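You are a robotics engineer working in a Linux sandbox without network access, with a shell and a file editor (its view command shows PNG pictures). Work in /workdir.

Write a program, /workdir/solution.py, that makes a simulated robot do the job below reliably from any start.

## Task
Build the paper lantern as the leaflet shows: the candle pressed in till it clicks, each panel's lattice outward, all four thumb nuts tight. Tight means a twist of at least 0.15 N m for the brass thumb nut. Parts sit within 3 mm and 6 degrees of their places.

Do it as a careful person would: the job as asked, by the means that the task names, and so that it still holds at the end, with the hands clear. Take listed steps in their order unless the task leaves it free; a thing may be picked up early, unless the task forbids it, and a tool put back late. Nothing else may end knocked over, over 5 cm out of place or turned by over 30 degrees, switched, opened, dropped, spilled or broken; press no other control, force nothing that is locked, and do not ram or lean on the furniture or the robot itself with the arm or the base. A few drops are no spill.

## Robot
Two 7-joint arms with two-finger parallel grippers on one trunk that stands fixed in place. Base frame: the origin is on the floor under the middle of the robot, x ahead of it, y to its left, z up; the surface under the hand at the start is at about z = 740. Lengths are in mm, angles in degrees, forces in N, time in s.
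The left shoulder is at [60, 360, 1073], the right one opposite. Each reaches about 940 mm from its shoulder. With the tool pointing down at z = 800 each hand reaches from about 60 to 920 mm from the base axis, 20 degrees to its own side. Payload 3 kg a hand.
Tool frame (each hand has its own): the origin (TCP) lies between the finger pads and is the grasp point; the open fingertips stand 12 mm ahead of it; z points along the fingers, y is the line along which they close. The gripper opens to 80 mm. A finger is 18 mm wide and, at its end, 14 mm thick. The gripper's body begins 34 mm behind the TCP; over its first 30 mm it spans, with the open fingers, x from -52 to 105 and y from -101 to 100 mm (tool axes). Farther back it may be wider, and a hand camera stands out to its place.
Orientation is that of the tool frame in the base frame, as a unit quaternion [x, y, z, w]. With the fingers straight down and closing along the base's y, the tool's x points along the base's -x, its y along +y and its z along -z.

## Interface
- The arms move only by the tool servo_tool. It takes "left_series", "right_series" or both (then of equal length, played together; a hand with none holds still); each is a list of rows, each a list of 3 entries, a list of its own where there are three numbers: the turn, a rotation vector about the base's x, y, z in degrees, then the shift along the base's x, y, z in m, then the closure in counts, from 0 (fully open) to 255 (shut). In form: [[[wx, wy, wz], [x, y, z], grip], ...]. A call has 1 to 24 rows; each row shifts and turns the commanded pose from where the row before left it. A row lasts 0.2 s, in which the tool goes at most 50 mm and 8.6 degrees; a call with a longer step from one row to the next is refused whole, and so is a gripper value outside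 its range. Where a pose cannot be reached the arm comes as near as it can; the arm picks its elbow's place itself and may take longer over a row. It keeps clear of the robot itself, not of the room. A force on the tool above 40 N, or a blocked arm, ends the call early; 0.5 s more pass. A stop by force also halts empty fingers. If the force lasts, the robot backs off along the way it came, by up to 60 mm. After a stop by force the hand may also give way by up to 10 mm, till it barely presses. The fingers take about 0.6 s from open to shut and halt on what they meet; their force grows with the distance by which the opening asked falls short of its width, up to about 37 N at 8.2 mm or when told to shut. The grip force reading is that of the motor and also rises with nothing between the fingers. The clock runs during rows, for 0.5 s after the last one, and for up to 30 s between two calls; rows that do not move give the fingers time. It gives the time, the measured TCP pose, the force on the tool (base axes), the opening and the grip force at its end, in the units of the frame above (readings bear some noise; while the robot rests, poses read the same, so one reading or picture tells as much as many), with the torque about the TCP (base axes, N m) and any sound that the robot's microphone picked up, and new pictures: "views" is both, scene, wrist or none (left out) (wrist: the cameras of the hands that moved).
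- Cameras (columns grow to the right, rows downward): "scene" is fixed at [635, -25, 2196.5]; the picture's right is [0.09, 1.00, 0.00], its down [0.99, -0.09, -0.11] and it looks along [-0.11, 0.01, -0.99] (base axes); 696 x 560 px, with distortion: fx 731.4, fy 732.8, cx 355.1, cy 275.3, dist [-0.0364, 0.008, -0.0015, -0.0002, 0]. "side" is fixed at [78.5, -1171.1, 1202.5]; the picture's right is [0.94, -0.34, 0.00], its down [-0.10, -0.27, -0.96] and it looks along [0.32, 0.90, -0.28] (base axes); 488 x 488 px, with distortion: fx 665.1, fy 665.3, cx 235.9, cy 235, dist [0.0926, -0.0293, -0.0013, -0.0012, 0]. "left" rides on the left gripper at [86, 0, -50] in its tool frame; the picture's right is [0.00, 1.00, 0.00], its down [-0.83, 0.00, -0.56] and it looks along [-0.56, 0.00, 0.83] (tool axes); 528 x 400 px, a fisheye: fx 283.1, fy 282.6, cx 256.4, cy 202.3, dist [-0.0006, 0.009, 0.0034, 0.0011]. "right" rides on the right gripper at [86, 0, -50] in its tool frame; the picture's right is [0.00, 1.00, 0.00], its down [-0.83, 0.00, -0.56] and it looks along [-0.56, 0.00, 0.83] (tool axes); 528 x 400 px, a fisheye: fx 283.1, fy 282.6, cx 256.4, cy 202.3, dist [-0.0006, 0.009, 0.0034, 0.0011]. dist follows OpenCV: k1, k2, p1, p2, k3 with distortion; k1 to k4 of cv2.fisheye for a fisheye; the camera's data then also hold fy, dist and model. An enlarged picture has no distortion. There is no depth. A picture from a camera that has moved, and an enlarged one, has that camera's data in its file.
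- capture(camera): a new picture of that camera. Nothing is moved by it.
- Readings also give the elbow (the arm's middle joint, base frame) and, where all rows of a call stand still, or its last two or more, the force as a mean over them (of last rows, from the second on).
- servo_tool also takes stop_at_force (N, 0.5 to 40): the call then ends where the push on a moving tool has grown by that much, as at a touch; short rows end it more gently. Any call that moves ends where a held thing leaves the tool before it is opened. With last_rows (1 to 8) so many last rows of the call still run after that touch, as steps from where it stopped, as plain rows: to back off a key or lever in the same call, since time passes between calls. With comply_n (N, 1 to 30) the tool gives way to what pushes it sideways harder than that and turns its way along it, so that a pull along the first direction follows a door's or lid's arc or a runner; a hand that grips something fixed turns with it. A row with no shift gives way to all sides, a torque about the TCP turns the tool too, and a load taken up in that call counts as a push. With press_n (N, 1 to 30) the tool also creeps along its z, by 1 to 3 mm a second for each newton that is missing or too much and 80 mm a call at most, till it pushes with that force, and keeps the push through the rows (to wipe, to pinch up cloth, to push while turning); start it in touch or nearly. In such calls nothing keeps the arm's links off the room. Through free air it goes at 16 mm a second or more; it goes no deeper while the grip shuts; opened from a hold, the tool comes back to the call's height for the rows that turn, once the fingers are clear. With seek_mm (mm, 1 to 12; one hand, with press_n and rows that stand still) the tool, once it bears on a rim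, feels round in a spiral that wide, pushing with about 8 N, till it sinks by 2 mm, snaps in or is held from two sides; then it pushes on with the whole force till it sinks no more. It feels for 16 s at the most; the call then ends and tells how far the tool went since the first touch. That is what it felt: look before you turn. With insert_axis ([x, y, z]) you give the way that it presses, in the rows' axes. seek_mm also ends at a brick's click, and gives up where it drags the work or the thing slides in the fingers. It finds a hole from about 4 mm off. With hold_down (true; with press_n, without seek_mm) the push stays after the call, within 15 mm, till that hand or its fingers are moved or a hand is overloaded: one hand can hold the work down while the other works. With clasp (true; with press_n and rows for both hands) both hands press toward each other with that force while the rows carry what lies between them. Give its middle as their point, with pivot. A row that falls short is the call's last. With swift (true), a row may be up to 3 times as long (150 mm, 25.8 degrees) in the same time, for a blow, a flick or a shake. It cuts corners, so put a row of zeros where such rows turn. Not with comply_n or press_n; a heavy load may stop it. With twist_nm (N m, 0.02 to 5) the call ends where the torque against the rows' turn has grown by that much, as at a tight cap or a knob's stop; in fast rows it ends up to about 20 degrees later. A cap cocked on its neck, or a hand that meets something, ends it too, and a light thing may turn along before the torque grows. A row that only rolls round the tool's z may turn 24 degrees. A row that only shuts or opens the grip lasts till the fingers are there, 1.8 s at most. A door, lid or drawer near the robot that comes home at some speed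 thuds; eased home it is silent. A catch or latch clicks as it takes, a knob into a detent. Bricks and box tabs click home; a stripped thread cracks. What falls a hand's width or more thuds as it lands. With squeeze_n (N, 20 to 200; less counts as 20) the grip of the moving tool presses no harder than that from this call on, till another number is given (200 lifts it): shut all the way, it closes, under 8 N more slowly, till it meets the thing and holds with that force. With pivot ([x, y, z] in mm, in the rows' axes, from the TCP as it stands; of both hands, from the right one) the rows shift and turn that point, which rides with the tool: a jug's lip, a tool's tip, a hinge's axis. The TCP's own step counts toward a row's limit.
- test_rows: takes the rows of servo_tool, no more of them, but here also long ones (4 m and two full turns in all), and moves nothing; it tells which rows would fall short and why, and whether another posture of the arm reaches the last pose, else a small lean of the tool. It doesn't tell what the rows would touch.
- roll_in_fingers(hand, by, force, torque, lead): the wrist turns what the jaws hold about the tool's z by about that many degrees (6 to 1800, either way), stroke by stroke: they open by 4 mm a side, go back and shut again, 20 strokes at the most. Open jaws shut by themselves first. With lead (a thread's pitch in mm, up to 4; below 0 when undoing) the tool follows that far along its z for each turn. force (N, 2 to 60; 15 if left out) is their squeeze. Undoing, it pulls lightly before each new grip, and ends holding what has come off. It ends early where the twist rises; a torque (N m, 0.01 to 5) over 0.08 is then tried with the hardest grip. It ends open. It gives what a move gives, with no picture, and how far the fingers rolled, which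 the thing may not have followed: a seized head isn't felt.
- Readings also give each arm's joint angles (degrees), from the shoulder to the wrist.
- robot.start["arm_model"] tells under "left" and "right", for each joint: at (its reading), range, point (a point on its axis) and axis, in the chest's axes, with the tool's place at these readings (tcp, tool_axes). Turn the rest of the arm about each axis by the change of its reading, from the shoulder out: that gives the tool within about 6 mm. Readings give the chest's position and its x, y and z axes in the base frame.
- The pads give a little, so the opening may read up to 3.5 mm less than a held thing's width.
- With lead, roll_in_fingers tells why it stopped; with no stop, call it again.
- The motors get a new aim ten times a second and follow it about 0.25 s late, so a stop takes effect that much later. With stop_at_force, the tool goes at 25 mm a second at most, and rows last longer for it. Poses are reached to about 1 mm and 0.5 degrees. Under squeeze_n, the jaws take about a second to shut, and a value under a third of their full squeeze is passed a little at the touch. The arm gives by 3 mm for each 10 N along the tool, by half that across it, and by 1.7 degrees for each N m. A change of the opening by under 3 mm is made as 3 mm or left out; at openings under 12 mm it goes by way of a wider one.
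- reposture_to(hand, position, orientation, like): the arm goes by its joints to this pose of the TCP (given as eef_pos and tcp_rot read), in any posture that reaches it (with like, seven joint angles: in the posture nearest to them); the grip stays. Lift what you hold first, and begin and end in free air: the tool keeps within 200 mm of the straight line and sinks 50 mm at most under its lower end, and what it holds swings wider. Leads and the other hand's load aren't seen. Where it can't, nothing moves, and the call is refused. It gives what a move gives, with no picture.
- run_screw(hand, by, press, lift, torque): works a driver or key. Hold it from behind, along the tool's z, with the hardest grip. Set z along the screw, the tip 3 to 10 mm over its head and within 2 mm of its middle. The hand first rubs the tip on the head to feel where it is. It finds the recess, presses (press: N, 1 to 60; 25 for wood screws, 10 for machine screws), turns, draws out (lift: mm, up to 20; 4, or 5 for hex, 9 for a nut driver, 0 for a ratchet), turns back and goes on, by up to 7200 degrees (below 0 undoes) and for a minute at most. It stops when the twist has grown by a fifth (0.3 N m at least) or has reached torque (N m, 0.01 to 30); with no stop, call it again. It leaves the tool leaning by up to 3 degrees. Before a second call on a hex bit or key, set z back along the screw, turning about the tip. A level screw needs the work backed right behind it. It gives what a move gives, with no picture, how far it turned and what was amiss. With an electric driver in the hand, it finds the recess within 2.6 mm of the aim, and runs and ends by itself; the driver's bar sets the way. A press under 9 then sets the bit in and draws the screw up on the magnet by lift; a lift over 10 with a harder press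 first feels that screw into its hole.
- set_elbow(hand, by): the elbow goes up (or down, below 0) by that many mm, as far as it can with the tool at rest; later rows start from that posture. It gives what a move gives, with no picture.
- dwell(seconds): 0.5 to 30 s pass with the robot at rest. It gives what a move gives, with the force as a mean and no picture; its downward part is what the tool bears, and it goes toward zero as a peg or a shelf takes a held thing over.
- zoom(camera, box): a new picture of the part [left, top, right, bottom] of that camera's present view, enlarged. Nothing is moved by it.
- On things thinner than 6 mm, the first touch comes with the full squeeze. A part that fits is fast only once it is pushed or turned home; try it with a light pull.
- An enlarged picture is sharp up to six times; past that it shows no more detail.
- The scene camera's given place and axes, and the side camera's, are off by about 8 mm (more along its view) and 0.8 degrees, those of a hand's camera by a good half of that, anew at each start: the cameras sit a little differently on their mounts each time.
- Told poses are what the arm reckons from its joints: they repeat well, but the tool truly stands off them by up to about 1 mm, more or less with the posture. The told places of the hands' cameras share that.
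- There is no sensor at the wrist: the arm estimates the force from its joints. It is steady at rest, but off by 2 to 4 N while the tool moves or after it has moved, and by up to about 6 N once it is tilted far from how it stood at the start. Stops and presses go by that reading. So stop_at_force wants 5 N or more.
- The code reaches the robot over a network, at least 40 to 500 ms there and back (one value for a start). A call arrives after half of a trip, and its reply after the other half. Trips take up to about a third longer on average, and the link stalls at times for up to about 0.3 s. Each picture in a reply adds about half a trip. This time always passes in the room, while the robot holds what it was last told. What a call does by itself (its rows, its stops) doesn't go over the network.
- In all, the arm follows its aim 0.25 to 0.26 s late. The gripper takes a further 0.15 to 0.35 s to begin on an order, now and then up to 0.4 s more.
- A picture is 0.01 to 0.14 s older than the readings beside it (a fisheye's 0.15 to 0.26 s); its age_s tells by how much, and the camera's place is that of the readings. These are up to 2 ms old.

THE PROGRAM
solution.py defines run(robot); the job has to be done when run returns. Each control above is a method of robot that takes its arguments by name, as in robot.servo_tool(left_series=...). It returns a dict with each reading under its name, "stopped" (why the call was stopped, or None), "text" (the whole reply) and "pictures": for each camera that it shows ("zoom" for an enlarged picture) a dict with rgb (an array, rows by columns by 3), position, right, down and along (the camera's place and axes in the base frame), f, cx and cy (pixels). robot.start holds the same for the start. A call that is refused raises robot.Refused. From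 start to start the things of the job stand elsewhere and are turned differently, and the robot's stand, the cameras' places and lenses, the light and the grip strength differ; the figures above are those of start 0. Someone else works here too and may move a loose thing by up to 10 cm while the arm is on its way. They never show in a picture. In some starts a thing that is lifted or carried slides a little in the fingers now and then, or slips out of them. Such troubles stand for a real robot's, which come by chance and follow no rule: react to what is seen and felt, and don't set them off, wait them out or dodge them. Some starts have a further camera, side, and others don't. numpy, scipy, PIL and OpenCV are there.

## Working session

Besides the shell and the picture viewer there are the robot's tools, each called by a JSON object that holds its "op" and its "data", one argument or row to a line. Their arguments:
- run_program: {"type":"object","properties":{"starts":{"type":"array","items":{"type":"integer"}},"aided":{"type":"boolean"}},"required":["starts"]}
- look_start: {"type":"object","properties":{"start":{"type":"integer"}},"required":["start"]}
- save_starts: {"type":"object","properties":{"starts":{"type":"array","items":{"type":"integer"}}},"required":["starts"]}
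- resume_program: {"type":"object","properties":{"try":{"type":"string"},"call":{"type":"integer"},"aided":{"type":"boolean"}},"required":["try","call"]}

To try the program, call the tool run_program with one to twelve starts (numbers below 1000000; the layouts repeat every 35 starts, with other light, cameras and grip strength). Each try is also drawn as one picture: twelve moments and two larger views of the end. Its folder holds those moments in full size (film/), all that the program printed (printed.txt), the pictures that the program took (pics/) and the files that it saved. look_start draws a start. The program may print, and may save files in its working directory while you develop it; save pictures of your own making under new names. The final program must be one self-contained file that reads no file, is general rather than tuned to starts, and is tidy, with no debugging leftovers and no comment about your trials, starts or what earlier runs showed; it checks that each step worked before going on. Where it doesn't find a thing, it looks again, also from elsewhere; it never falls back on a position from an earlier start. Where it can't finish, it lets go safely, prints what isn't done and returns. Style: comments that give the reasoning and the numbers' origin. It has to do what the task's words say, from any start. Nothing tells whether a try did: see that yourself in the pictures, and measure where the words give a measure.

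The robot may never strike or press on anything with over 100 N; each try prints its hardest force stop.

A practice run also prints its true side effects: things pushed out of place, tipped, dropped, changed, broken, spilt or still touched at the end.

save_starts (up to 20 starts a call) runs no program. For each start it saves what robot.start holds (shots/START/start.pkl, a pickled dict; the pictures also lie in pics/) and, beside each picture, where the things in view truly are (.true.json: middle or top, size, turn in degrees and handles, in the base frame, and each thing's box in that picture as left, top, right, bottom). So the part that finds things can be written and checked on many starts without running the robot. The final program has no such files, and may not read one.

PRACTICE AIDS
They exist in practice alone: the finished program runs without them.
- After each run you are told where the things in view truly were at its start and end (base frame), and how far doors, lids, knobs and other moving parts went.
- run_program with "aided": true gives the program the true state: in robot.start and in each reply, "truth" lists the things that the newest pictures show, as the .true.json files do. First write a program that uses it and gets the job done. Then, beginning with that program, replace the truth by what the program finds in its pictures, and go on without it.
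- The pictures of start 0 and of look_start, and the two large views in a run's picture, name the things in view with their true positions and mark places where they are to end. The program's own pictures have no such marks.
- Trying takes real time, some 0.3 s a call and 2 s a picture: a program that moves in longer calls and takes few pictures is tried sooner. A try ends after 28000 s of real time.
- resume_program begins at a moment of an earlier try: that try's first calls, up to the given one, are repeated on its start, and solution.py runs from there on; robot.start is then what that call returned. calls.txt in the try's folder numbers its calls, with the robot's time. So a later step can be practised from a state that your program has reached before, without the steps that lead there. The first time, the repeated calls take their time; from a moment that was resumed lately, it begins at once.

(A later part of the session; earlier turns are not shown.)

{"op": "run_program", "data": {
  "starts": [169,170,171,172,173,174,175,176,177,178,179,180]
}}

```text
start 169: the program ran to its end; ended at 3603 s after 1395 calls; force stops 10, the hardest at 40 N; side effects: none; picture: runs/079_start169/film.png
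truly, at the start (base frame, mm): lantern base middle [660.0, 140.0, 760.0], turned -90.0 degrees; lantern post middle [686.0, -38.0, 835.0], turned -34.0 degrees; paper panel middle [540.0, 343.0, 812.0], turned -88.0 degrees; lantern post middle [652.0, -87.0, 835.0], turned -124.0 degrees; paper panel middle [585.0, 344.0, 812.0], turned -88.0 degrees; lantern post middle [701.0, -121.0, 835.0], turned 56.0 degrees; paper panel middle [620.0, 346.0, 812.0], turned -88.0 degrees; lantern post middle [735.0, -72.0, 835.0], turned 146.0 degrees; paper panel middle [665.0, 347.0, 812.0], turned -88.0 degrees; lantern top frame middle [627.0, 582.0, 747.0], turned -161.0 degrees; candle middle [504.0, 207.0, 758.0], turned -158.0 degrees; brass thumb nut middle [571.0, -298.0, 748.0], turned -165.0 degrees; brass thumb nut middle [728.0, -251.0, 748.0], turned -145.0 degrees; brass thumb nut middle [774.0, 88.0, 748.0], turned 132.0 degrees; brass thumb nut middle [534.0, 73.0, 748.0], turned 147.0 degrees; post stand middle [694.0, -79.0, 754.0], turned -124.0 degrees
truly, at the end (base frame, mm): lantern base middle [435.0, -96.0, 760.0], turned -54.0 degrees; lantern post middle [351.0, -82.0, 837.0], turned -54.0 degrees; paper panel middle [399.0, -47.0, 834.0], turned -144.0 degrees; lantern post middle [448.0, -12.0, 837.0], turned -145.0 degrees; paper panel middle [585.0, 344.0, 813.0], turned -88.0 degrees; lantern post middle [421.0, -179.0, 837.0], turned 35.0 degrees; paper panel middle [620.0, 346.0, 813.0], turned -88.0 degrees; lantern post middle [519.0, -110.0, 837.0], turned 126.0 degrees; paper panel middle [467.0, 77.0, 756.0], turned -2.0 degrees; lantern top frame middle [627.0, 582.0, 747.0], turned -161.0 degrees; candle middle [435.0, -96.0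, 800.0], turned -64.0 degrees; brass thumb nut middle [571.0, -298.0, 748.0], turned -165.0 degrees; brass thumb nut middle [728.0, -251.0, 748.0], turned -145.0 degrees; brass thumb nut middle [774.0, 88.0, 748.0], turned 132.0 degrees; brass thumb nut middle [489.0, 75.0, 748.0], turned -180.0 degrees
drop (636.0 118.0 930.0|-60.0 -0.2 -0.6)
Setback: the panel has slipped from the fingers
Setback: the fallen panel did not come up
Setback: the left arm was stopped on its way: stopped in row 1 (left hand): the force on the tool passed its limit at 40 N (the readings are from after the stop); the commanded pose is now the measured one
Setback: the left arm was stopped while it lined up: stopped in row 4 (left hand): the force on the tool passed its limit at 40 N (the readings are from after the stop); the commanded pose is now the measured one
Setback: the left arm was stopped while it lined up: stopped in row 4 (left hand): the force on the tool passed its limit at 40 N (the readings are from after the stop); the commanded pose is now the measured one
Setback: the left arm was stopped while it lined up: stopped in row 5 (left hand): the force on the tool passed its limit at 40 N (the readings are from after the stop); the commanded pose is now the measured one
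Setback: the left arm was stopped while it lined up: stopped in row 5 (left hand): the force on the tool passed its limit at 40 N (the readings are from after the stop); the commanded pose is now the measured one
Setback: the left arm was stopped while it lined up: stopped in row 5 (left hand): the force on the tool passed its limit at 40 N (the readings are from after the stop); the commanded pose is now the measured one
Setback: the left arm was stopped while it lined up: stopped in row 5 (left hand): the force on the tool passed its limit at 40 N (the readings are from after the stop); the commanded pose is now the measured one
Setback: the left arm was stopped while it lined up: stopped in row 4 (left hand): the force on the tool passed its limit at 40 N (the readings are from after the stop); the commanded pose is now the measured one
Setback: the left arm was stopped while it lined up: stopped in row 4 (left hand): the force on the tool passed its limit at 40 N (the readings are from after the stop); the commanded pose is now the measured one
Giving up: a step failed again and again
Not done, left to fit: 3 of 4 panels, 1 of 1 top frame, 4 of 4 thumb nuts
real 3769s cpu 993s sim 3603s calls 1395

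start 170: the program ran to its end; ended at 4175 s after 1411 calls; force stops 0; side effects: none; picture: runs/079_start170/film.png
truly, at the start (base frame, mm): lantern base middle [556.0, 15.0, 760.0], turned -92.0 degrees; lantern post middle [711.0, -138.0, 835.0], turned 6.0 degrees; paper panel middle [574.0, 203.0, 812.0], turned -81.0 degrees; lantern post middle [717.0, -198.0, 835.0], turned -84.0 degrees; paper panel middle [618.0, 210.0, 812.0], turned -81.0 degrees; lantern post middle [777.0, -192.0, 835.0], turned 96.0 degrees; paper panel middle [653.0, 215.0, 812.0], turned -81.0 degrees; lantern post middle [771.0, -132.0, 835.0], turned -174.0 degrees; paper panel middle [697.0, 222.0, 812.0], turned -81.0 degrees; lantern top frame middle [408.0, 315.0, 747.0], turned -118.0 degrees; candle middle [635.0, -373.0, 758.0], turned 155.0 degrees; brass thumb nut middle [531.0, -107.0, 748.0], turned 123.0 degrees; brass thumb nut middle [638.0, -188.0, 748.0], turned -37.0 degrees; brass thumb nut middle [708.0, 51.0, 748.0], turned -130.0 degrees; brass thumb nut middle [673.0, -66.0, 748.0], turned 39.0 degrees; panel stand middle [635.0, 212.0, 753.0], turned -81.0 degrees
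truly, at the end (base frame, mm): lantern base middle [364.0, -141.0, 760.0], turned -126.0 degrees; lantern post middle [377.0, -225.0, 837.0], turned 54.0 degrees; paper panel middle [329.0, -190.0, 834.0], turned -35.0 degrees; lantern post middle [280.0, -154.0, 837.0], turned -37.0 degrees; paper panel middle [419.0, -20.0, 742.0], turned 54.0 degrees; lantern post middle [447.0, -128.0, 837.0], turned 144.0 degrees; paper panel middle [511.0, 327.0, 755.0], turned -164.0 degrees; lantern post middle [351.0, -57.0, 837.0], turned -126.0 degrees; paper panel middle [315.0, -106.0, 834.0], turned -127.0 degrees; lantern top frame middle [408.0, 315.0, 747.0], turned -118.0 degrees; candle middle [364.0, -141.0, 800.0], turned -51.0 degrees; brass thumb nut middle [329.0, -223.0, 748.0], turned 105.0 degrees; brass thumb nut middle [638.0, -188.0, 748.0], turned -37.0 degrees; brass thumb nut middle [708.0, 51.0, 748.0], turned -130.0 degrees; brass thumb nut middle [673.0, -66.0, 748.0], turned 39.0 degrees
Setback: the post did not lie in the fingers as it should
drop (515.8 140.8 928.6|8.9 -0.2 0.8)
Setback: the panel has slipped from the fingers
drop (646.4 206.7 857.6|-73.7 0.1 2.1)
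Setback: the panel has slipped from the fingers
Setback: the fallen panel did not come up
Setback: the fallen panel did not come up
Setback: the fallen panel did not come up
Setback: the fallen panel did not come up
Setback: the fallen panel did not come up
Setback: the fallen panel did not come up
Setback: the left arm was stopped on its way: stopped in row 11 (left hand): the arm was blocked (forearm on something outside); the commanded pose is now the measured one
Setback: the fallen panel did not come up
Setback: the fallen panel did not come up
Setback: the fallen panel did not come up
Setback: the fallen panel did not come up
Giving up: a step failed again and again
Not done, left to fit: 2 of 4 panels, 1 of 1 top frame, 4 of 4 thumb nuts
real 4032s cpu 884s sim 4175s calls 1411

start 171: the program ran to its end; ended at 2219 s after 880 calls; force stops 0; side effects: none; picture: runs/079_start171/film.png
truly, at the start (base frame, mm): lantern base middle [791.0, 99.0, 760.0], turned 12.0 degrees; lantern post middle [792.0, -45.0, 835.0], turned -2.0 degrees; paper panel middle [638.0, 295.0, 812.0], turned -86.0 degrees; lantern post middle [790.0, -105.0, 835.0], turned -92.0 degrees; paper panel middle [683.0, 298.0, 812.0], turned -86.0 degrees; lantern post middle [850.0, -108.0, 835.0], turned 88.0 degrees; paper panel middle [718.0, 301.0, 812.0], turned -86.0 degrees; lantern post middle [852.0, -48.0, 835.0], turned 178.0 degrees; paper panel middle [762.0, 304.0, 812.0], turned -86.0 degrees; lantern top frame middle [837.0, 529.0, 747.0], turned -77.0 degrees; candle middle [832.0, -196.0, 758.0], turned -2.0 degrees; brass thumb nut middle [522.0, 20.0, 748.0], turned -142.0 degrees; brass thumb nut middle [640.0, 124.0, 748.0], turned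 143.0 degrees; brass thumb nut middle [743.0, -180.0, 748.0], turned -109.0 degrees; brass thumb nut middle [923.0, -251.0, 748.0], turned 98.0 degrees; panel stand middle [700.0, 299.0, 753.0], turned -86.0 degrees
truly, at the end (base frame, mm): lantern base middle [447.0, -6.0, 760.0], turned -22.0 degrees; lantern post middle [480.0, -83.0, 837.0], turned 68.0 degrees; paper panel middle [424.0, -60.0, 834.0], turned -22.0 degrees; lantern post middle [369.0, -38.0, 837.0], turned -22.0 degrees; paper panel middle [471.0, 549.0, 742.0], turned 85.0 degrees; lantern post middle [415.0, 73.0, 837.0], turned -112.0 degrees; paper panel middle [787.0, 290.0, 812.0], turned -95.0 degrees; lantern post middle [526.0, 27.0, 837.0], turned 158.0 degrees; paper panel middle [392.0, 18.0, 834.0], turned -113.0 degrees; lantern top frame middle [837.0, 529.0, 747.0], turned -77.0 degrees; candle middle [447.0, -6.0, 800.0], turned -28.0 degrees; brass thumb nut middle [409.0, -105.0, 748.0], turned -155.0 degrees; brass thumb nut middle [640.0, 124.0, 748.0], turned 143.0 degrees; brass thumb nut middle [743.0, -180.0, 748.0], turned -109.0 degrees; brass thumb nut middle [923.0, -251.0, 748.0], turned 98.0 degrees
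drop (620.2 267.9 953.8|-155.3 0.1 0.7)
Setback: the panel has slipped from the fingers
drop (512.6 178.6 949.2|155.0 0.1 0.1)
Setback: the panel has slipped from the fingers
Setback: the fallen panel did not come up
Setback: the fallen panel did not come up
Setback: the fallen panel did not come up
Setback: the fallen panel did not come up
Giving up: the panel goes neither into its place nor back
Not done, left to fit: 2 of 4 panels, 1 of 1 top frame, 4 of 4 thumb nuts
real 2537s cpu 378s sim 2218s calls 880

start 172: the program ran to its end; ended at 954 s after 456 calls; force stops 0; side effects: none; picture: runs/079_start172/film.png
truly, at the start (base frame, mm): lantern base middle [790.0, -54.0, 760.0], turned 5.0 degrees; lantern post middle [679.0, -201.0, 835.0], turned 6.0 degrees; paper panel middle [717.0, 120.0, 812.0], turned -86.0 degrees; lantern post middle [685.0, -260.0, 835.0], turned -84.0 degrees; paper panel middle [761.0, 123.0, 812.0], turned -86.0 degrees; lantern post middle [745.0, -254.0, 835.0], turned 96.0 degrees; paper panel middle [797.0, 125.0, 812.0], turned -86.0 degrees; lantern post middle [739.0, -194.0, 835.0], turned -174.0 degrees; paper panel middle [841.0, 128.0, 812.0], turned -86.0 degrees; lantern top frame middle [575.0, 286.0, 747.0], turned -94.0 degrees; candle middle [489.0, -101.0, 758.0], turned -104.0 degrees; brass thumb nut middle [863.0, -338.0, 748.0], turned -9.0 degrees; brass thumb nut middle [810.0, -330.0, 748.0], turned -57.0 degrees; brass thumb nut middle [789.0, -464.0, 748.0], turned -126.0 degrees; brass thumb nut middle [674.0, -389.0, 748.0], turned -96.0 degrees; post stand middle [712.0, -227.0, 754.0], turned -84.0 degrees
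truly, at the end (base frame, mm): lantern base middle [434.0, 45.0, 760.0], turned -40.0 degrees; lantern post middle [442.0, -40.0, 837.0], turned 50.0 degrees; paper panel middle [388.0, 83.0, 834.0], turned -130.0 degrees; lantern post middle [350.0, 37.0, 837.0], turned -40.0 degrees; paper panel middle [480.0, 6.0, 834.0], turned 50.0 degrees; lantern post middle [518.0, 52.0, 837.0], turned 141.0 degrees; paper panel middle [472.0, 91.0, 834.0], turned 140.0 degrees; lantern post middle [426.0, 130.0, 837.0], turned -130.0 degrees; paper panel middle [395.0, -2.0, 834.0], turned -40.0 degrees; lantern top frame middle [435.0, 45.0, 907.0], turned -129.0 degrees; candle middle [434.0, 45.0, 800.0], turned -60.0 degrees; brass thumb nut middle [863.0, -338.0, 748.0], turned -9.0 degrees; brass thumb nut middle [810.0, -330.0, 748.0], turned -57.0 degrees; brass thumb nut middle [789.0, -464.0, 748.0], turned -126.0 degrees; brass thumb nut middle [674.0, -389.0, 748.0], turned -96.0 degrees
Setback: the base has slipped from the fingers
Setback: the post has slipped from the fingers
Giving up: stress test over
Not done, left to fit: 4 of 4 thumb nuts
real 1148s cpu 100s sim 954s calls 456

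start 173: the program ran to its end; ended at 1824 s after 781 calls; force stops 0; side effects: none; picture: runs/079_start173/film.png
truly, at the start (base frame, mm): lantern base middle [575.0, -106.0, 760.0], turned -86.0 degrees; lantern post middle [710.0, -229.0, 835.0], turned 12.0 degrees; paper panel middle [587.0, 71.0, 812.0], turned -66.0 degrees; lantern post middle [723.0, -288.0, 835.0], turned -78.0 degrees; paper panel middle [627.0, 89.0, 812.0], turned -66.0 degrees; lantern post middle [782.0, -275.0, 835.0], turned 102.0 degrees; paper panel middle [659.0, 104.0, 812.0], turned -66.0 degrees; lantern post middle [769.0, -216.0, 835.0], turned -168.0 degrees; paper panel middle [700.0, 123.0, 812.0], turned -66.0 degrees; lantern top frame middle [741.0, 329.0, 747.0], turned 15.0 degrees; candle middle [754.0, -109.0, 758.0], turned -68.0 degrees; brass thumb nut middle [605.0, -250.0, 748.0], turned 13.0 degrees; brass thumb nut middle [860.0, -310.0, 748.0], turned -148.0 degrees; brass thumb nut middle [584.0, -313.0, 748.0], turned -44.0 degrees; brass thumb nut middle [816.0, -373.0, 748.0], turned 18.0 degrees; panel stand middle [643.0, 97.0, 753.0], turned -66.0 degrees
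truly, at the end (base frame, mm): lantern base middle [375.0, -222.0, 760.0], turned -46.0 degrees; lantern post middle [373.0, -307.0, 837.0], turned 43.0 degrees; paper panel middle [331.0, -263.0, 834.0], turned -46.0 degrees; lantern post middle [290.0, -220.0, 837.0], turned -46.0 degrees; paper panel middle [416.0, -266.0, 834.0], turned 44.0 degrees; lantern post middle [460.0, -224.0, 837.0], turned 129.0 degrees; paper panel middle [418.0, -181.0, 835.0], turned -46.0 degrees; lantern post middle [377.0, -137.0, 837.0], turned -140.0 degrees; paper panel middle [333.0, -178.0, 834.0], turned -136.0 degrees; lantern top frame middle [375.0, -221.0, 907.0], turned -46.0 degrees; candle middle [375.0, -222.0, 800.0], turned -36.0 degrees; brass thumb nut middle [605.0, -250.0, 748.0], turned 13.0 degrees; brass thumb nut middle [747.0, -381.0, 752.0], turned -124.0 degrees; brass thumb nut middle [460.0, -224.0, 923.0], turned -35.0 degrees; brass thumb nut middle [377.0, -137.0, 922.0], turned 44.0 degrees
drop (698.2 122.2 801.5|-65.8 -0.0 -1.7)
Setback: the panel has slipped from the fingers
drop (571.8 -24.6 959.9|130.1 0.1 0.3)
Setback: the panel has slipped from the fingers
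Setback: the panel's lattice is on its other face
Setback: the nut has slipped from the fingers
Giving up: the nut that has fallen is not to be seen
Not done, left to fit: 2 of 4 thumb nuts
real 2555s cpu 318s sim 1824s calls 781

start 174: the program ran to its end; ended at 1465 s after 634 calls; force stops 1, the hardest at 40 N; side effects: none; picture: runs/079_start174/film.png
truly, at the start (base frame, mm): lantern base middle [538.0, 82.0, 760.0], turned 167.0 degrees; lantern post middle [825.0, -36.0, 835.0], turned -12.0 degrees; paper panel middle [591.0, 347.0, 812.0], turned -95.0 degrees; lantern post middle [813.0, -95.0, 835.0], turned -102.0 degrees; paper panel middle [635.0, 343.0, 812.0], turned -95.0 degrees; lantern post middle [871.0, -107.0, 835.0], turned 78.0 degrees; paper panel middle [671.0, 340.0, 812.0], turned -95.0 degrees; lantern post middle [884.0, -49.0, 835.0], turned 168.0 degrees; paper panel middle [715.0, 336.0, 812.0], turned -95.0 degrees; lantern top frame middle [695.0, 571.0, 747.0], turned -109.0 degrees; candle middle [854.0, 303.0, 758.0], turned -127.0 degrees; brass thumb nut middle [655.0, -149.0, 748.0], turned -70.0 degrees; brass thumb nut middle [706.0, -134.0, 748.0], turned 178.0 degrees; brass thumb nut middle [843.0, 125.0, 748.0], turned 46.0 degrees; brass thumb nut middle [675.0, 46.0, 748.0], turned -147.0 degrees; post stand middle [848.0, -72.0, 754.0], turned -102.0 degrees
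truly, at the end (base frame, mm): 
Setback: the post did not lie in the fingers as it should
drop (422.2 414.8 838.5|-99.4 0.7 -0.5)
Setback: the panel has slipped from the fingers
Setback: the panel's lattice is on its other face
Setback: the panel has slipped from the fingers
Giving up: the panel goes neither into its place nor back
Not done, left to fit: 4 of 4 panels, 1 of 1 top frame, 4 of 4 thumb nuts
real 1798s cpu 200s sim 1465s calls 633

start 175: the program ran to its end; ended at 935 s after 423 calls; force stops 0; side effects: none; picture: runs/079_start175/film.png
truly, at the start (base frame, mm): lantern base middle [503.0, -68.0, 760.0], turned 88.0 degrees; lantern post middle [644.0, -164.0, 835.0], turned 16.0 degrees; paper panel middle [642.0, 225.0, 812.0], turned -100.0 degrees; lantern post middle [660.0, -221.0, 835.0], turned -74.0 degrees; paper panel middle [686.0, 217.0, 812.0], turned -100.0 degrees; lantern post middle [718.0, -205.0, 835.0], turned 106.0 degrees; paper panel middle [721.0, 211.0, 812.0], turned -100.0 degrees; lantern post middle [701.0, -147.0, 835.0], turned -164.0 degrees; paper panel middle [764.0, 204.0, 812.0], turned -100.0 degrees; lantern top frame middle [440.0, 354.0, 747.0], turned -92.0 degrees; candle middle [461.0, -413.0, 758.0], turned -143.0 degrees; brass thumb nut middle [752.0, 6.0, 748.0], turned -92.0 degrees; brass thumb nut middle [545.0, -182.0, 748.0], turned -176.0 degrees; brass thumb nut middle [671.0, -336.0, 748.0], turned -168.0 degrees; brass thumb nut middle [697.0, -45.0, 748.0], turned 90.0 degrees; panel stand middle [703.0, 214.0, 753.0], turned -100.0 degrees
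truly, at the end (base frame, mm): lantern base middle [490.0, -6.0, 760.0], turned 50.0 degrees; lantern post middle [574.0, 0.0, 837.0], turned 140.0 degrees; paper panel middle [777.0, -191.0, 761.0], turned -142.0 degrees; lantern post middle [405.0, -13.0, 837.0], turned -40.0 degrees; paper panel middle [452.0, -52.0, 834.0], turned -40.0 degrees; lantern post middle [497.0, -91.0, 837.0], turned 49.0 degrees; paper panel middle [778.0, 179.0, 768.0], turned -89.0 degrees; lantern post middle [483.0, 79.0, 837.0], turned -130.0 degrees; paper panel middle [444.0, 33.0, 834.0], turned -130.0 degrees; lantern top frame middle [440.0, 354.0, 747.0], turned -92.0 degrees; candle middle [490.0, -6.0, 800.0], turned -70.0 degrees; brass thumb nut middle [752.0, 6.0, 748.0], turned -92.0 degrees; brass thumb nut middle [545.0, -182.0, 748.0], turned -176.0 degrees; brass thumb nut middle [671.0, -336.0, 748.0], turned -168.0 degrees; brass thumb nut middle [697.0, -45.0, 748.0], turned 90.0 degrees
Setback: the post has slipped from the fingers
drop (503.2 26.0 953.4|-40.8 0.2 -0.1)
Setback: the panel has slipped from the fingers
drop (729.9 188.6 859.2|-94.6 0.3 -0.0)
Setback: the panel has slipped from the fingers
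Setback: a panel lies where no hand gets at it
Setback: a panel lies where no hand gets at it
Setback: a panel lies where no hand gets at it
Setback: a panel lies where no hand gets at it
Setback: a panel lies where no hand gets at it
Setback: a panel lies where no hand gets at it
Setback: a panel lies where no hand gets at it
Setback: a panel lies where no hand gets at it
Setback: a panel lies where no hand gets at it
Setback: a panel lies where no hand gets at it
Setback: a panel lies where no hand gets at it
Setback: a panel lies where no hand gets at it
Setback: a panel lies where no hand gets at it
Setback: a panel lies where no hand gets at it
Setback: a panel lies where no hand gets at it
Setback: a panel lies where no hand gets at it
Giving up: a step failed again and again
Not done, left to fit: 2 of 4 panels, 1 of 1 top frame, 4 of 4 thumb nuts
real 1452s cpu 314s sim 935s calls 423

start 176: the program ran to its end; ended at 811 s after 461 calls; force stops 0; side effects: none; picture: runs/079_start176/film.png
truly, at the start (base frame, mm): lantern base middle [646.0, 29.0, 760.0], turned 161.0 degrees; lantern post middle [670.0, -110.0, 835.0], turned 0.0 degrees; paper panel middle [631.0, 230.0, 812.0], turned -96.0 degrees; lantern post middle [670.0, -170.0, 835.0], turned -90.0 degrees; paper panel middle [675.0, 225.0, 812.0], turned -96.0 degrees; lantern post middle [730.0, -170.0, 835.0], turned 90.0 degrees; paper panel middle [711.0, 221.0, 812.0], turned -96.0 degrees; lantern post middle [730.0, -110.0, 835.0], turned -180.0 degrees; paper panel middle [755.0, 216.0, 812.0], turned -96.0 degrees; lantern top frame middle [470.0, 339.0, 747.0], turned 127.0 degrees; candle middle [667.0, -292.0, 758.0], turned 145.0 degrees; brass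 thumb nut middle [741.0, -234.0, 748.0], turned -89.0 degrees; brass thumb nut middle [526.0, -115.0, 748.0], turned -71.0 degrees; brass thumb nut middle [863.0, -302.0, 748.0], turned 87.0 degrees; brass thumb nut middle [393.0, -196.0, 748.0], turned 97.0 degrees; panel stand middle [693.0, 223.0, 753.0], turned -96.0 degrees
truly, at the end (base frame, mm): lantern base middle [457.0, 55.0, 760.0], turned 143.0 degrees; lantern post middle [373.0, 43.0, 837.0], turned -37.0 degrees; paper panel middle [505.0, 19.0, 834.0], turned 53.0 degrees; lantern post middle [469.0, -29.0, 837.0], turned 53.0 degrees; paper panel middle [421.0, 7.0, 834.0], turned -37.0 degrees; lantern post middle [446.0, 139.0, 837.0], turned -129.0 degrees; paper panel middle [493.0, 103.0, 834.0], turned 144.0 degrees; lantern post middle [542.0, 66.0, 837.0], turned 143.0 degrees; paper panel middle [630.0, 352.0, 794.0], turned -37.0 degrees; lantern top frame middle [457.0, 55.0, 907.0], turned 53.0 degrees; candle middle [457.0, 55.0, 800.0], turned 159.0 degrees; brass thumb nut middle [741.0, -234.0, 748.0], turned -89.0 degrees; brass thumb nut middle [526.0, -115.0, 748.0], turned -71.0 degrees; brass thumb nut middle [863.0, -302.0, 748.0], turned 87.0 degrees; brass thumb nut middle [393.0, -196.0, 748.0], turned 97.0 degrees
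drop (504.4 188.9 958.3|-127.0 0.3 -0.0)
Setback: the panel has slipped from the fingers
drop (669.7 224.1 772.5|-95.1 -0.1 1.5)
Setback: staged
Giving up: stress test over
Not done, left to fit: 4 of 4 thumb nuts
real 1031s cpu 105s sim 810s calls 461

start 177: the program ran to its end; ended at 1148 s after 545 calls; force stops 0; side effects: none; picture: runs/079_start177/film.png
truly, at the start (base frame, mm): lantern base middle [575.0, 37.0, 760.0], turned 66.0 degrees; lantern post middle [670.0, -110.0, 835.0], turned 0.0 degrees; paper panel middle [505.0, 226.0, 812.0], turned -66.0 degrees; lantern post middle [670.0, -170.0, 835.0], turned -90.0 degrees; paper panel middle [546.0, 244.0, 812.0], turned -66.0 degrees; lantern post middle [730.0, -170.0, 835.0], turned 90.0 degrees; paper panel middle [578.0, 258.0, 812.0], turned -66.0 degrees; lantern post middle [730.0, -110.0, 835.0], turned 180.0 degrees; paper panel middle [619.0, 276.0, 812.0], turned -66.0 degrees; lantern top frame middle [613.0, 446.0, 747.0], turned -176.0 degrees; candle middle [588.0, -229.0, 758.0], turned 86.0 degrees; brass thumb nut middle [808.0, -286.0, 748.0], turned 84.0 degrees; brass thumb nut middle [763.0, -242.0, 748.0], turned -60.0 degrees; brass thumb nut middle [616.0, -100.0, 748.0], turned -91.0 degrees; brass thumb nut middle [515.0, -181.0, 748.0], turned 70.0 degrees; panel stand middle [562.0, 251.0, 753.0], turned -66.0 degrees
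truly, at the end (base frame, mm): lantern base middle [435.0, -17.0, 760.0], turned 44.0 degrees; lantern post middle [351.0, -16.0, 837.0], turned -46.0 degrees; paper panel middle [393.0, -59.0, 834.0], turned -46.0 degrees; lantern post middle [435.0, -102.0, 837.0], turned 44.0 degrees; paper panel middle [478.0, -60.0, 834.0], turned 45.0 degrees; lantern post middle [436.0, 68.0, 837.0], turned -136.0 degrees; paper panel middle [360.0, 570.0, 742.0], turned -65.0 degrees; lantern post middle [520.0, -17.0, 837.0], turned 134.0 degrees; paper panel middle [394.0, 26.0, 834.0], turned -136.0 degrees; lantern top frame middle [613.0, 446.0, 747.0], turned -176.0 degrees; candle middle [435.0, -17.0, 800.0], turned 151.0 degrees; brass thumb nut middle [808.0, -286.0, 748.0], turned 84.0 degrees; brass thumb nut middle [763.0, -242.0, 748.0], turned -60.0 degrees; brass thumb nut middle [616.0, -100.0, 748.0], turned -91.0 degrees; brass thumb nut middle [515.0, -181.0, 748.0], turned 70.0 degrees
drop (577.1 257.1 849.7|-65.7 -0.2 2.4)
Setback: the panel has slipped from the fingers
Giving up: the panel goes neither into its place nor back
Not done, left to fit: 1 of 4 panels, 1 of 1 top frame, 4 of 4 thumb nuts
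real 1514s cpu 147s sim 1148s calls 545

start 178: the program ran to its end; ended at 888 s after 493 calls; force stops 0; side effects: none; picture: runs/079_start178/film.png
truly, at the start (base frame, mm): lantern base middle [717.0, -70.0, 760.0], turned -6.0 degrees; lantern post middle [677.0, -214.0, 835.0], turned -19.0 degrees; paper panel middle [643.0, 137.0, 812.0], turned -90.0 degrees; lantern post middle [657.0, -271.0, 835.0], turned -109.0 degrees; paper panel middle [687.0, 137.0, 812.0], turned -90.0 degrees; lantern post middle [714.0, -290.0, 835.0], turned 71.0 degrees; paper panel middle [723.0, 137.0, 812.0], turned -90.0 degrees; lantern post middle [734.0, -234.0, 835.0], turned 161.0 degrees; paper panel middle [767.0, 138.0, 812.0], turned -90.0 degrees; lantern top frame middle [567.0, 322.0, 747.0], turned 172.0 degrees; candle middle [738.0, -418.0, 758.0], turned 5.0 degrees; brass thumb nut middle [921.0, -242.0, 748.0], turned 136.0 degrees; brass thumb nut middle [462.0, -82.0, 748.0], turned -16.0 degrees; brass thumb nut middle [804.0, -245.0, 748.0], turned -56.0 degrees; brass thumb nut middle [581.0, -190.0, 748.0], turned 74.0 degrees; post stand middle [696.0, -252.0, 754.0], turned -109.0 degrees
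truly, at the end (base frame, mm): lantern base middle [446.0, 49.0, 760.0], turned -38.0 degrees; lantern post middle [456.0, -35.0, 837.0], turned 52.0 degrees; paper panel middle [409.0, 2.0, 834.0], turned -38.0 degrees; lantern post middle [362.0, 39.0, 837.0], turned -39.0 degrees; paper panel middle [493.0, 11.0, 834.0], turned 51.0 degrees; lantern post middle [531.0, 59.0, 837.0], turned 141.0 degrees; paper panel middle [484.0, 96.0, 834.0], turned 142.0 degrees; lantern post middle [437.0, 133.0, 837.0], turned -127.0 degrees; paper panel middle [399.0, 86.0, 834.0], turned -129.0 degrees; lantern top frame middle [446.0, 48.0, 907.0], turned 141.0 degrees; candle middle [446.0, 49.0, 800.0], turned -23.0 degrees; brass thumb nut middle [872.0, -238.0, 748.0], turned 134.0 degrees; brass thumb nut middle [320.0, -156.0, 748.0], turned -31.0 degrees; brass thumb nut middle [804.0, -245.0, 748.0], turned -56.0 degrees; brass thumb nut middle [581.0, -190.0, 748.0], turned 74.0 degrees
Setback: the post did not lie in the fingers as it should
drop (722.1 138.1 766.6|-90.0 0.2 1.8)
Setback: staged
Giving up: stress test over
Not done, left to fit: 4 of 4 thumb nuts
real 1223s cpu 135s sim 888s calls 493

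start 179: the program ran to its end; ended at 2511 s after 998 calls; force stops 0; side effects: none; picture: runs/079_start179/film.png
truly, at the start (base frame, mm): lantern base middle [557.0, -55.0, 760.0], turned -169.0 degrees; lantern post middle [727.0, -161.0, 835.0], turned -13.0 degrees; paper panel middle [694.0, 126.0, 812.0], turned -83.0 degrees; lantern post middle [713.0, -219.0, 835.0], turned -103.0 degrees; paper panel middle [737.0, 131.0, 812.0], turned -83.0 degrees; lantern post middle [771.0, -233.0, 835.0], turned 77.0 degrees; paper panel middle [773.0, 136.0, 812.0], turned -83.0 degrees; lantern post middle [785.0, -175.0, 835.0], turned 167.0 degrees; paper panel middle [817.0, 142.0, 812.0], turned -83.0 degrees; lantern top frame middle [661.0, 407.0, 747.0], turned 66.0 degrees; candle middle [569.0, -352.0, 758.0], turned 116.0 degrees; brass thumb nut middle [634.0, -365.0, 748.0], turned -44.0 degrees; brass thumb nut middle [613.0, -255.0, 748.0], turned 126.0 degrees; brass thumb nut middle [436.0, -101.0, 748.0], turned -139.0 degrees; brass thumb nut middle [691.0, -368.0, 748.0], turned -20.0 degrees; post stand middle [749.0, -197.0, 754.0], turned -103.0 degrees
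truly, at the end (base frame, mm): lantern base middle [487.0, 78.0, 760.0], turned 149.0 degrees; lantern post middle [404.0, 58.0, 837.0], turned -35.0 degrees; paper panel middle [538.0, 47.0, 835.0], turned -121.0 degrees; lantern post middle [506.0, -4.0, 838.0], turned 55.0 degrees; paper panel middle [455.0, 27.0, 835.0], turned -31.0 degrees; lantern post middle [466.0, 161.0, 837.0], turned -125.0 degrees; paper panel middle [518.0, 130.0, 835.0], turned 149.0 degrees; lantern post middle [569.0, 98.0, 838.0], turned 144.0 degrees; paper panel middle [435.0, 109.0, 835.0], turned -121.0 degrees; lantern top frame middle [486.0, 79.0, 907.0], turned 59.0 degrees; candle middle [487.0, 78.0, 800.0], turned 163.0 degrees; brass thumb nut middle [569.0, 99.0, 923.0], turned -115.0 degrees; brass thumb nut middle [466.0, 161.0, 923.0], turned -167.0 degrees; brass thumb nut middle [506.0, -3.0, 923.0], turned 171.0 degrees; brass thumb nut middle [404.0, 59.0, 922.0], turned 54.0 degrees
drop (695.3 66.8 829.4|-70.6 -0.2 1.4)
Setback: the panel has slipped from the fingers
drop (734.2 130.3 766.4|-82.6 0.0 1.1)
Setback: staged
Setback: the nut has slipped from the fingers
Setback: the fingers closed to 0.0 mm, not on the nut
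The lantern is built.
real 3355s cpu 235s sim 2511s calls 998

start 180: the program ran to its end; ended at 744 s after 357 calls; force stops 0; side effects: none; picture: runs/079_start180/film.png
truly, at the start (base frame, mm): lantern base middle [723.0, -10.0, 760.0], turned -176.0 degrees; lantern post middle [728.0, -172.0, 835.0], turned 11.0 degrees; paper panel middle [646.0, 167.0, 812.0], turned -88.0 degrees; lantern post middle [740.0, -231.0, 835.0], turned -79.0 degrees; paper panel middle [690.0, 169.0, 812.0], turned -88.0 degrees; lantern post middle [799.0, -219.0, 835.0], turned 101.0 degrees; paper panel middle [726.0, 170.0, 812.0], turned -88.0 degrees; lantern post middle [787.0, -160.0, 835.0], turned -169.0 degrees; paper panel middle [770.0, 172.0, 812.0], turned -88.0 degrees; lantern top frame middle [830.0, 364.0, 747.0], turned 85.0 degrees; candle middle [582.0, -377.0, 758.0], turned 77.0 degrees; brass thumb nut middle [838.0, 24.0, 748.0], turned 150.0 degrees; brass thumb nut middle [804.0, -365.0, 748.0], turned -28.0 degrees; brass thumb nut middle [891.0, -297.0, 748.0], turned -92.0 degrees; brass thumb nut middle [584.0, -216.0, 748.0], turned 148.0 degrees; post stand middle [764.0, -195.0, 754.0], turned -79.0 degrees
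truly, at the end (base frame, mm): lantern base middle [489.0, -54.0, 760.0], turned -134.0 degrees; lantern post middle [491.0, -139.0, 837.0], turned 47.0 degrees; paper panel middle [446.0, -13.0, 834.0], turned -134.0 degrees; lantern post middle [404.0, -56.0, 837.0], turned -44.0 degrees; paper panel middle [532.0, -96.0, 834.0], turned 46.0 degrees; lantern post middle [574.0, -53.0, 837.0], turned 136.0 degrees; paper panel middle [531.0, -12.0, 834.0], turned 136.0 degrees; lantern post middle [488.0, 31.0, 837.0], turned -134.0 degrees; paper panel middle [448.0, -98.0, 834.0], turned -44.0 degrees; lantern top frame middle [490.0, -55.0, 907.0], turned 46.0 degrees; candle middle [489.0, -54.0, 800.0], turned 151.0 degrees; brass thumb nut middle [838.0, 24.0, 748.0], turned 150.0 degrees; brass thumb nut middle [804.0, -365.0, 748.0], turned -28.0 degrees; brass thumb nut middle [891.0, -297.0, 748.0], turned -92.0 degrees; brass thumb nut middle [584.0, -216.0, 748.0], turned 148.0 degrees
Giving up: stress test over
Not done, left to fit: 4 of 4 thumb nuts
real 894s cpu 62s sim 743s calls 357
```

```bash
cd /workdir
cat lg.sh; L=runs/079_start176/log.txt; n=$(grep -n DROP $L | head -1 | cut -d: -f1); tail -n +$n $L | grep -v "steer\|touch\|sink_to\|joints" | cut -c1-170 | head -48
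```

```text
#!/bin/bash
# lg.sh RUN [regex] : compact log
grep -E "${2:-!!|> fit_|plan|identify|> look_for|tip_up|move_aside|stand_|STOP|gauge_load|sink_to|line_up}" runs/$1/log.txt | sed 's/  */ /g' | cut -c1-${3:-170}
 246    440       DROP (504.4 188.9 958.3|-127.0 0.3 -0.0)
 247    442       STOP None heard thud
 248    444       !! lower staged
 248    444     !! put the panel has slipped from the fingers
 249    445 > look_for  panel(504.4 188.8 0.0|0.0 0.0 0.0)
 255    455   fit 3 base:0.94 post:0.68 post:0.85 post:0.91 post:0.90 candle:0.95 | base(-0.9 -0.1 -1.0|0.2 0.0 0.0) 
 255    455   fit 3 panel stand:0.99 panel:0.75 panel:0.64 panel:0.79 | panel stand(-2.1 -0.4 -1.5|0.6 0.0 0.0) panel(-1.2 -0.1 -1.5|1.1 0.0 2.5) panel(-1.7 -0.3 -1.5|0.5
 255    455   fit 3 frame:0.96 | frame(0.2 0.9 -0.3|0.4 0.0 0.0) 
 255    455   fit 3 panel:0.12 base:0.94 post:0.68 post:0.84 post:0.91 post:0.89 candle:0.95 | base(-0.0 0.0 -1.0|-0.0 0.0 0.0) panel(-0.0 -0.2 -1.0|0.9 0.0 0.2) 
 255    455   fit 3 panel:0.03 panel stand:0.99 panel:0.75 panel:0.64 panel:0.77 | panel stand(-0.0 -0.0 -1.5|0.0 0.0 0.0) panel(0.2 0.3 -1.5|0.5 0.0 2.5) panel(0.1 0.1 -
 255    455   fit 3 panel:0.13 panel stand:0.99 panel:0.75 panel:0.64 panel:0.75 | panel stand(-0.0 -0.0 -1.5|0.0 0.0 0.0) panel(0.2 0.3 -1.5|0.5 0.0 2.5) panel(0.1 0.1 -
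 255    455   fit 3 panel:0.26 panel stand:0.99 panel:0.76 panel:0.64 panel:0.77 | panel stand(-0.1 -0.0 -1.5|0.1 0.0 0.0) panel(0.2 0.3 -1.5|0.5 0.0 2.5) panel(0.1 0.1 -
 255    455   hunt   panel(702.0 250.8 771.7|-147.4 -24.9 84.5) (0.0 0.0 0.0|0.0 0.0 90.0)  True => 0.57
 255    455   hunt   panel(626.4 343.4 743.2|48.1 -1.0 -4.7) (0.0 0.0 0.0|0.0 0.0 0.0)  True => 1.76
 255    455   hunt   panel(585.8 304.6 799.8|-47.9 82.7 -95.8) (0.0 0.0 0.0|0.0 90.0 0.0)  True => 1.73
 255    455   > identify  panel(626.4 343.4 743.2|48.1 -1.0 -4.7)
 261    476     hunt   panel(663.8 345.5 742.2|-96.3 0.0 90.0) (0.0 0.0 0.0|0.0 0.0 90.0)  False => -0.40
 261    476     fit 3 panel:0.07 | panel(-0.9 0.0 1.0|-0.0 -0.5 0.0) f261_11
 261    476     fit 3 panel:0.06 | panel(0.9 -0.1 0.9|-0.0 0.5 -0.0) f261_12
 261    476     hunt   panel(626.9 350.1 740.0|53.1 0.0 0.0) (0.0 0.0 0.0|0.0 0.0 0.0)  False => 1.93
 261    476     fit 3 panel:0.50 | panel(1.1 0.2 -0.4|-0.8 0.0 0.0) f261_13
 261    476     fit 3 panel:0.48 | panel(-1.3 0.1 0.2|-0.4 0.0 0.0) f261_14
 261    476     hunt   panel(666.2 401.1 794.5|-127.4 90.0 0.0) (0.0 0.0 0.0|0.0 90.0 0.0)  False => 2.49
 261    476     fit 3 panel:1.00 | panel(-0.1 -0.2 -2.4|0.0 0.0 -0.2) 
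 261    476     fit 3 panel:0.89 | panel(-0.5 0.3 -2.3|-0.0 0.0 -0.0) 
 261    476   identify => True
 261    476 look_for => True
 261    476 > fit_panel 
 261    476   > stand_panel_up  panel(667.5 403.1 794.5|-127.2 90.0 0.0)
 261    476     > first_shove  panel(667.5 403.1 794.5|-127.2 90.0 0.0) base(456.2 55.2 740.0|-37.1 0.0 0.0)  
 261    476     > first_shove  panel(667.5 403.1 794.5|-127.2 90.0 0.0) panel stand(691.4 225.2 740.0|-95.5 0.0 0.0)  
 261    476     !! stand_panel_up the fallen panel can't be got at
 263    486   fit 1 panel stand:0.97 panel:0.99 panel:0.95 panel:1.00 | panel stand(1.1 0.6 -1.0|-0.3 0.0 0.0) panel(1.1 1.2 -1.0|-0.2 0.0 2.2) panel(1.3 0.9 -1.0|-0.4 0.
 263    486   lattice_turn  panel(632.8 229.7 748.0|-95.7 -0.0 2.2)  => 0
 263    486   lattice_turn  panel(672.3 225.7 748.0|-95.9 0.0 -1.9)  => 0
 263    486   lattice_turn  panel(711.9 221.6 748.0|-95.8 0.0 1.9)  => 0
 264    486   plan     => left panel(632.8 229.7 748.0|-95.7 -0.0 2.2) grip(-15.0 0.0 114.0|180.0 0.0 180.0)c0.6 seat(408.4 91.4 770.0|-127.1 0.0 0.0)
 267    492   fit 1 panel:0.92 panel stand:1.00 panel:0.97 panel:0.93 | panel stand(-0.5 -0.3 -0.7|0.1 0.0 0.0) panel(0.1 -0.2 -0.7|0.3 0.0 1.9) panel(-0.2 -0.0 -0.7|0.2 
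 267    492   > grasp  left panel(632.0 230.0 748.0|-95.5 0.0 1.9) grip(-15.0 0.0 114.0|180.0 0.0 180.0)c0.6
 270    497     shut 4.4 34.0
 270    497   grasp => [-0.03  0.    1.  ]
 271    498   > put  left panel(630.9 229.3 772.8|-95.1 -0.2 1.8) seat(408.4 91.4 770.0|-127.1 0.0 0.0)
 271    498     > lower  left panel(630.9 229.3 772.8|-95.1 -0.2 1.8) seat(408.4 91.4 770.0|-127.1 0.0 0.0) 0 0 False
 274    502       fit 2 panel:0.98 | panel(0.2 -0.2 -0.0|0.1 0.2 0.1) 
 274    502       gauge_load  left panel(528.4 213.3 959.6|-126.4 0.2 0.1) => 0.98
 276    504       fit 1 panel:0.94 base:0.92 post:0.87 post:0.95 post:0.67 post:0.92 | base(-0.4 0.6 -0.6|0.2 0.0 0.0) post(-0.4 -0.9 -0.6|0.2 0.0 -0.2) post(-0.2 0.3 -0.
 276    504       line_up  left panel(408.1 93.9 927.4|-126.8 -0.1 -0.2) seat(408.3 92.0 770.0|-126.8 0.0 0.0) => True True
 279    508       fit 1 panel:0.95 base:0.89 post:0.91 post:0.97 post:0.64 post:1.00 | base(-0.1 -0.8 -0.5|0.0 0.0 0.0) post(1.0 -0.3 -0.5|0.1 -0.1 -0.2) post(0.0 -1.0 -0
```

```bash
cd /workdir && sed -n '/def miss/,$p' src/f_bench.py
```

```text
    def miss(self, thing):
        """Till it is found, its model lies on the floor, where it is in nobody's way."""
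        middle = thing.middle()
        if thing.holder in self.things:
            thing.seats = [Seat(thing.home, thing.holder)]
        thing.holder, thing.place = None, pose(*middle[:2])

    def missing(self):
        return [thing for thing in self.things if thing.pose[2, 3] == 0]

    def views_from(self, lookouts, sight=None):
        """Views from those of these lookouts that the arm nearest to them gets to."""
        arm, views = self.use(self.nearest_arm(pose(*np.mean([lookout[0] for lookout in lookouts], 0)))), []
        for lookout in lookouts:
            place = arm.lookout(*lookout)
            if arm.reaches(place) and place[0, 3] > 260 and room(arm, place, 80, self.obstacles()) > 5:
                self.go(arm, place)
                views.append(arm.look() if sight is None else arm.zoom(sight, 20))
        return views

    def surprise(self, view, things, kind):
        """For each pixel and material, how much likelier that is than what these things would show
        there, 0 where the view shows the hand, the clutter or the floor; and how far off they are."""
        origin, rays = view.camera[:3, 3], view.lens.rays() @ view.camera[:3, :3].T
        expected, reach = cast(origin, rays, [*things, *view.screens])
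        for height in range(0, 281, 40):
            cells = cell_at(origin + rays * min(TABLE + height - origin[2], 0) / rays[:, 2:].clip(None, -0.01))
            expected[(expected == GREEN) & (self.heights[cells] > height if height else ~self.table[cells])] = HAND
        expected, reach = expected.reshape(*view.rgb.shape[:2], 1), reach.reshape(view.rgb.shape[:2])
        odds = view.materials - np.take_along_axis(view.materials, expected, -1)
        if kind == "panel":   # either face may show, and paper in shade is pale: so is much of the lantern
            odds[..., [WHITE, DARK]] = odds[..., [WHITE, DARK, PALE]].max(-1, keepdims=True)
            odds *= np.isin(expected, (GREEN, PALE))
        return odds * (expected != HAND), reach

    def close_views(self, middle, sight):
        height = max(middle[2] + 150, 985 + 80 * (np.ptp(sight, axis=0).max() > 100))
        return self.views_from([(middle, turn, height, 60) for turn in (30, -50, -130)], sight)

    def clashes(self, thing):
        """Whether much of the thing would be inside others, whose edges may pass for its own."""
        points = (thing.corners() + thing.middle()) / 2
        inside = [(apply(inverse(other.pose), points) @ solid.normals.T < solid.offsets + 0.5).all(1)
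                  for other in self.others(thing) for solid in other.solids]
        return np.any(inside, 0).mean() > 0.2

    def identify(self, thing):
        """Looks closely at what may be the thing and tries each way of lying; tells whether one fits."""
        middle, sight = thing.middle(), thing.corners()
        self.miss(thing)
        views = self.close_views(middle, sight)
        surprises = [self.surprise(view, self.things, thing.kind) for view in views]
        best = (0.7, None, False)
        for thing.aloft in (False, True):
            for rest in RESTING[thing.kind] if views and best[0] < 0.85 else []:
                hunt(views, surprises, thing, rest, cells_near(middle, 25), thing.aloft)
                for thing.place in [thing.place] + [thing.place @ pose(yaw=180)] * (thing.kind == "panel"):
                    share = self.measure(views, thing, 5) - 0.05 * thing.aloft
                    if (share > best[0] and thing.corners()[:, 2].min() > TABLE - 2.5 and not self.clashes(thing)
                            and not (thing.kind == "nut" and shows_hole(views, thing, self.things))):
                        best = share, thing.pose, thing.aloft
        thing.place, thing.aloft = pose(*middle[:2]) if best[1] is None else best[1], best[2]
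        return best[1] is not None

    def look_for(self, thing):
        """Finds a missing part: in a seat, or else ever farther from where it was lost."""
        lost, decoys = thing.place, []
        point = lost[:3, 3]
        for radius, lookouts in ((220, [(point, turn, 1080) for turn in (30, -50, -130)]),
                                 (380, [(point + (140 * i, 140 * j, 0), -30, 1100) for i, j in CORNERS]), (900, None)):
            views = self.views_from(lookouts) if lookouts else self.look_around()
            alike = [view for view in views if view.mount is views[0].mount]
            for other in self.things if views and radius < 300 else []:   # what is near may have been shifted
                if other.kind in LARGE and other.holder is None and other is not thing and distance(other.pose, lost) < 300:
                    self.measure(alike, other, 14, 0.7)
            for seat in thing.seats if views else []:
                thing.sit(seat)
                share = self.measure(alike, thing, 8, 0.45)
                if share > SURE or share and self.measure(self.close_views(thing.middle(), thing.corners()), thing, 5, 0.65):
                    return True
            for _ in range(3 if views else 0):
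                thing.holder, thing.place = None, lost
                surprises = [self.surprise(view, self.things + decoys, thing.kind) for view in views]
                score, thing.place = max(((hunt(views, surprises, thing, rest, self.field & cells_near(point, radius), True),
                                           thing.place) for rest in RESTING[thing.kind]), key=lambda entry: entry[0])
                decoy = Thing(thing.kind, thing.place)
                if score < 0.3:
                    break
                if self.identify(thing):
                    for seat in thing.seats:   # a nut this near to a stud's middle is on it
                        if thing.kind == "nut" and np.linalg.norm(thing.pose[:3, 3] - seat.pose[:3, 3]) < 13:
                            thing.sit(seat)
                    return True
                decoys.append(decoy)
            thing.holder, thing.place = None, lost
        return False
```

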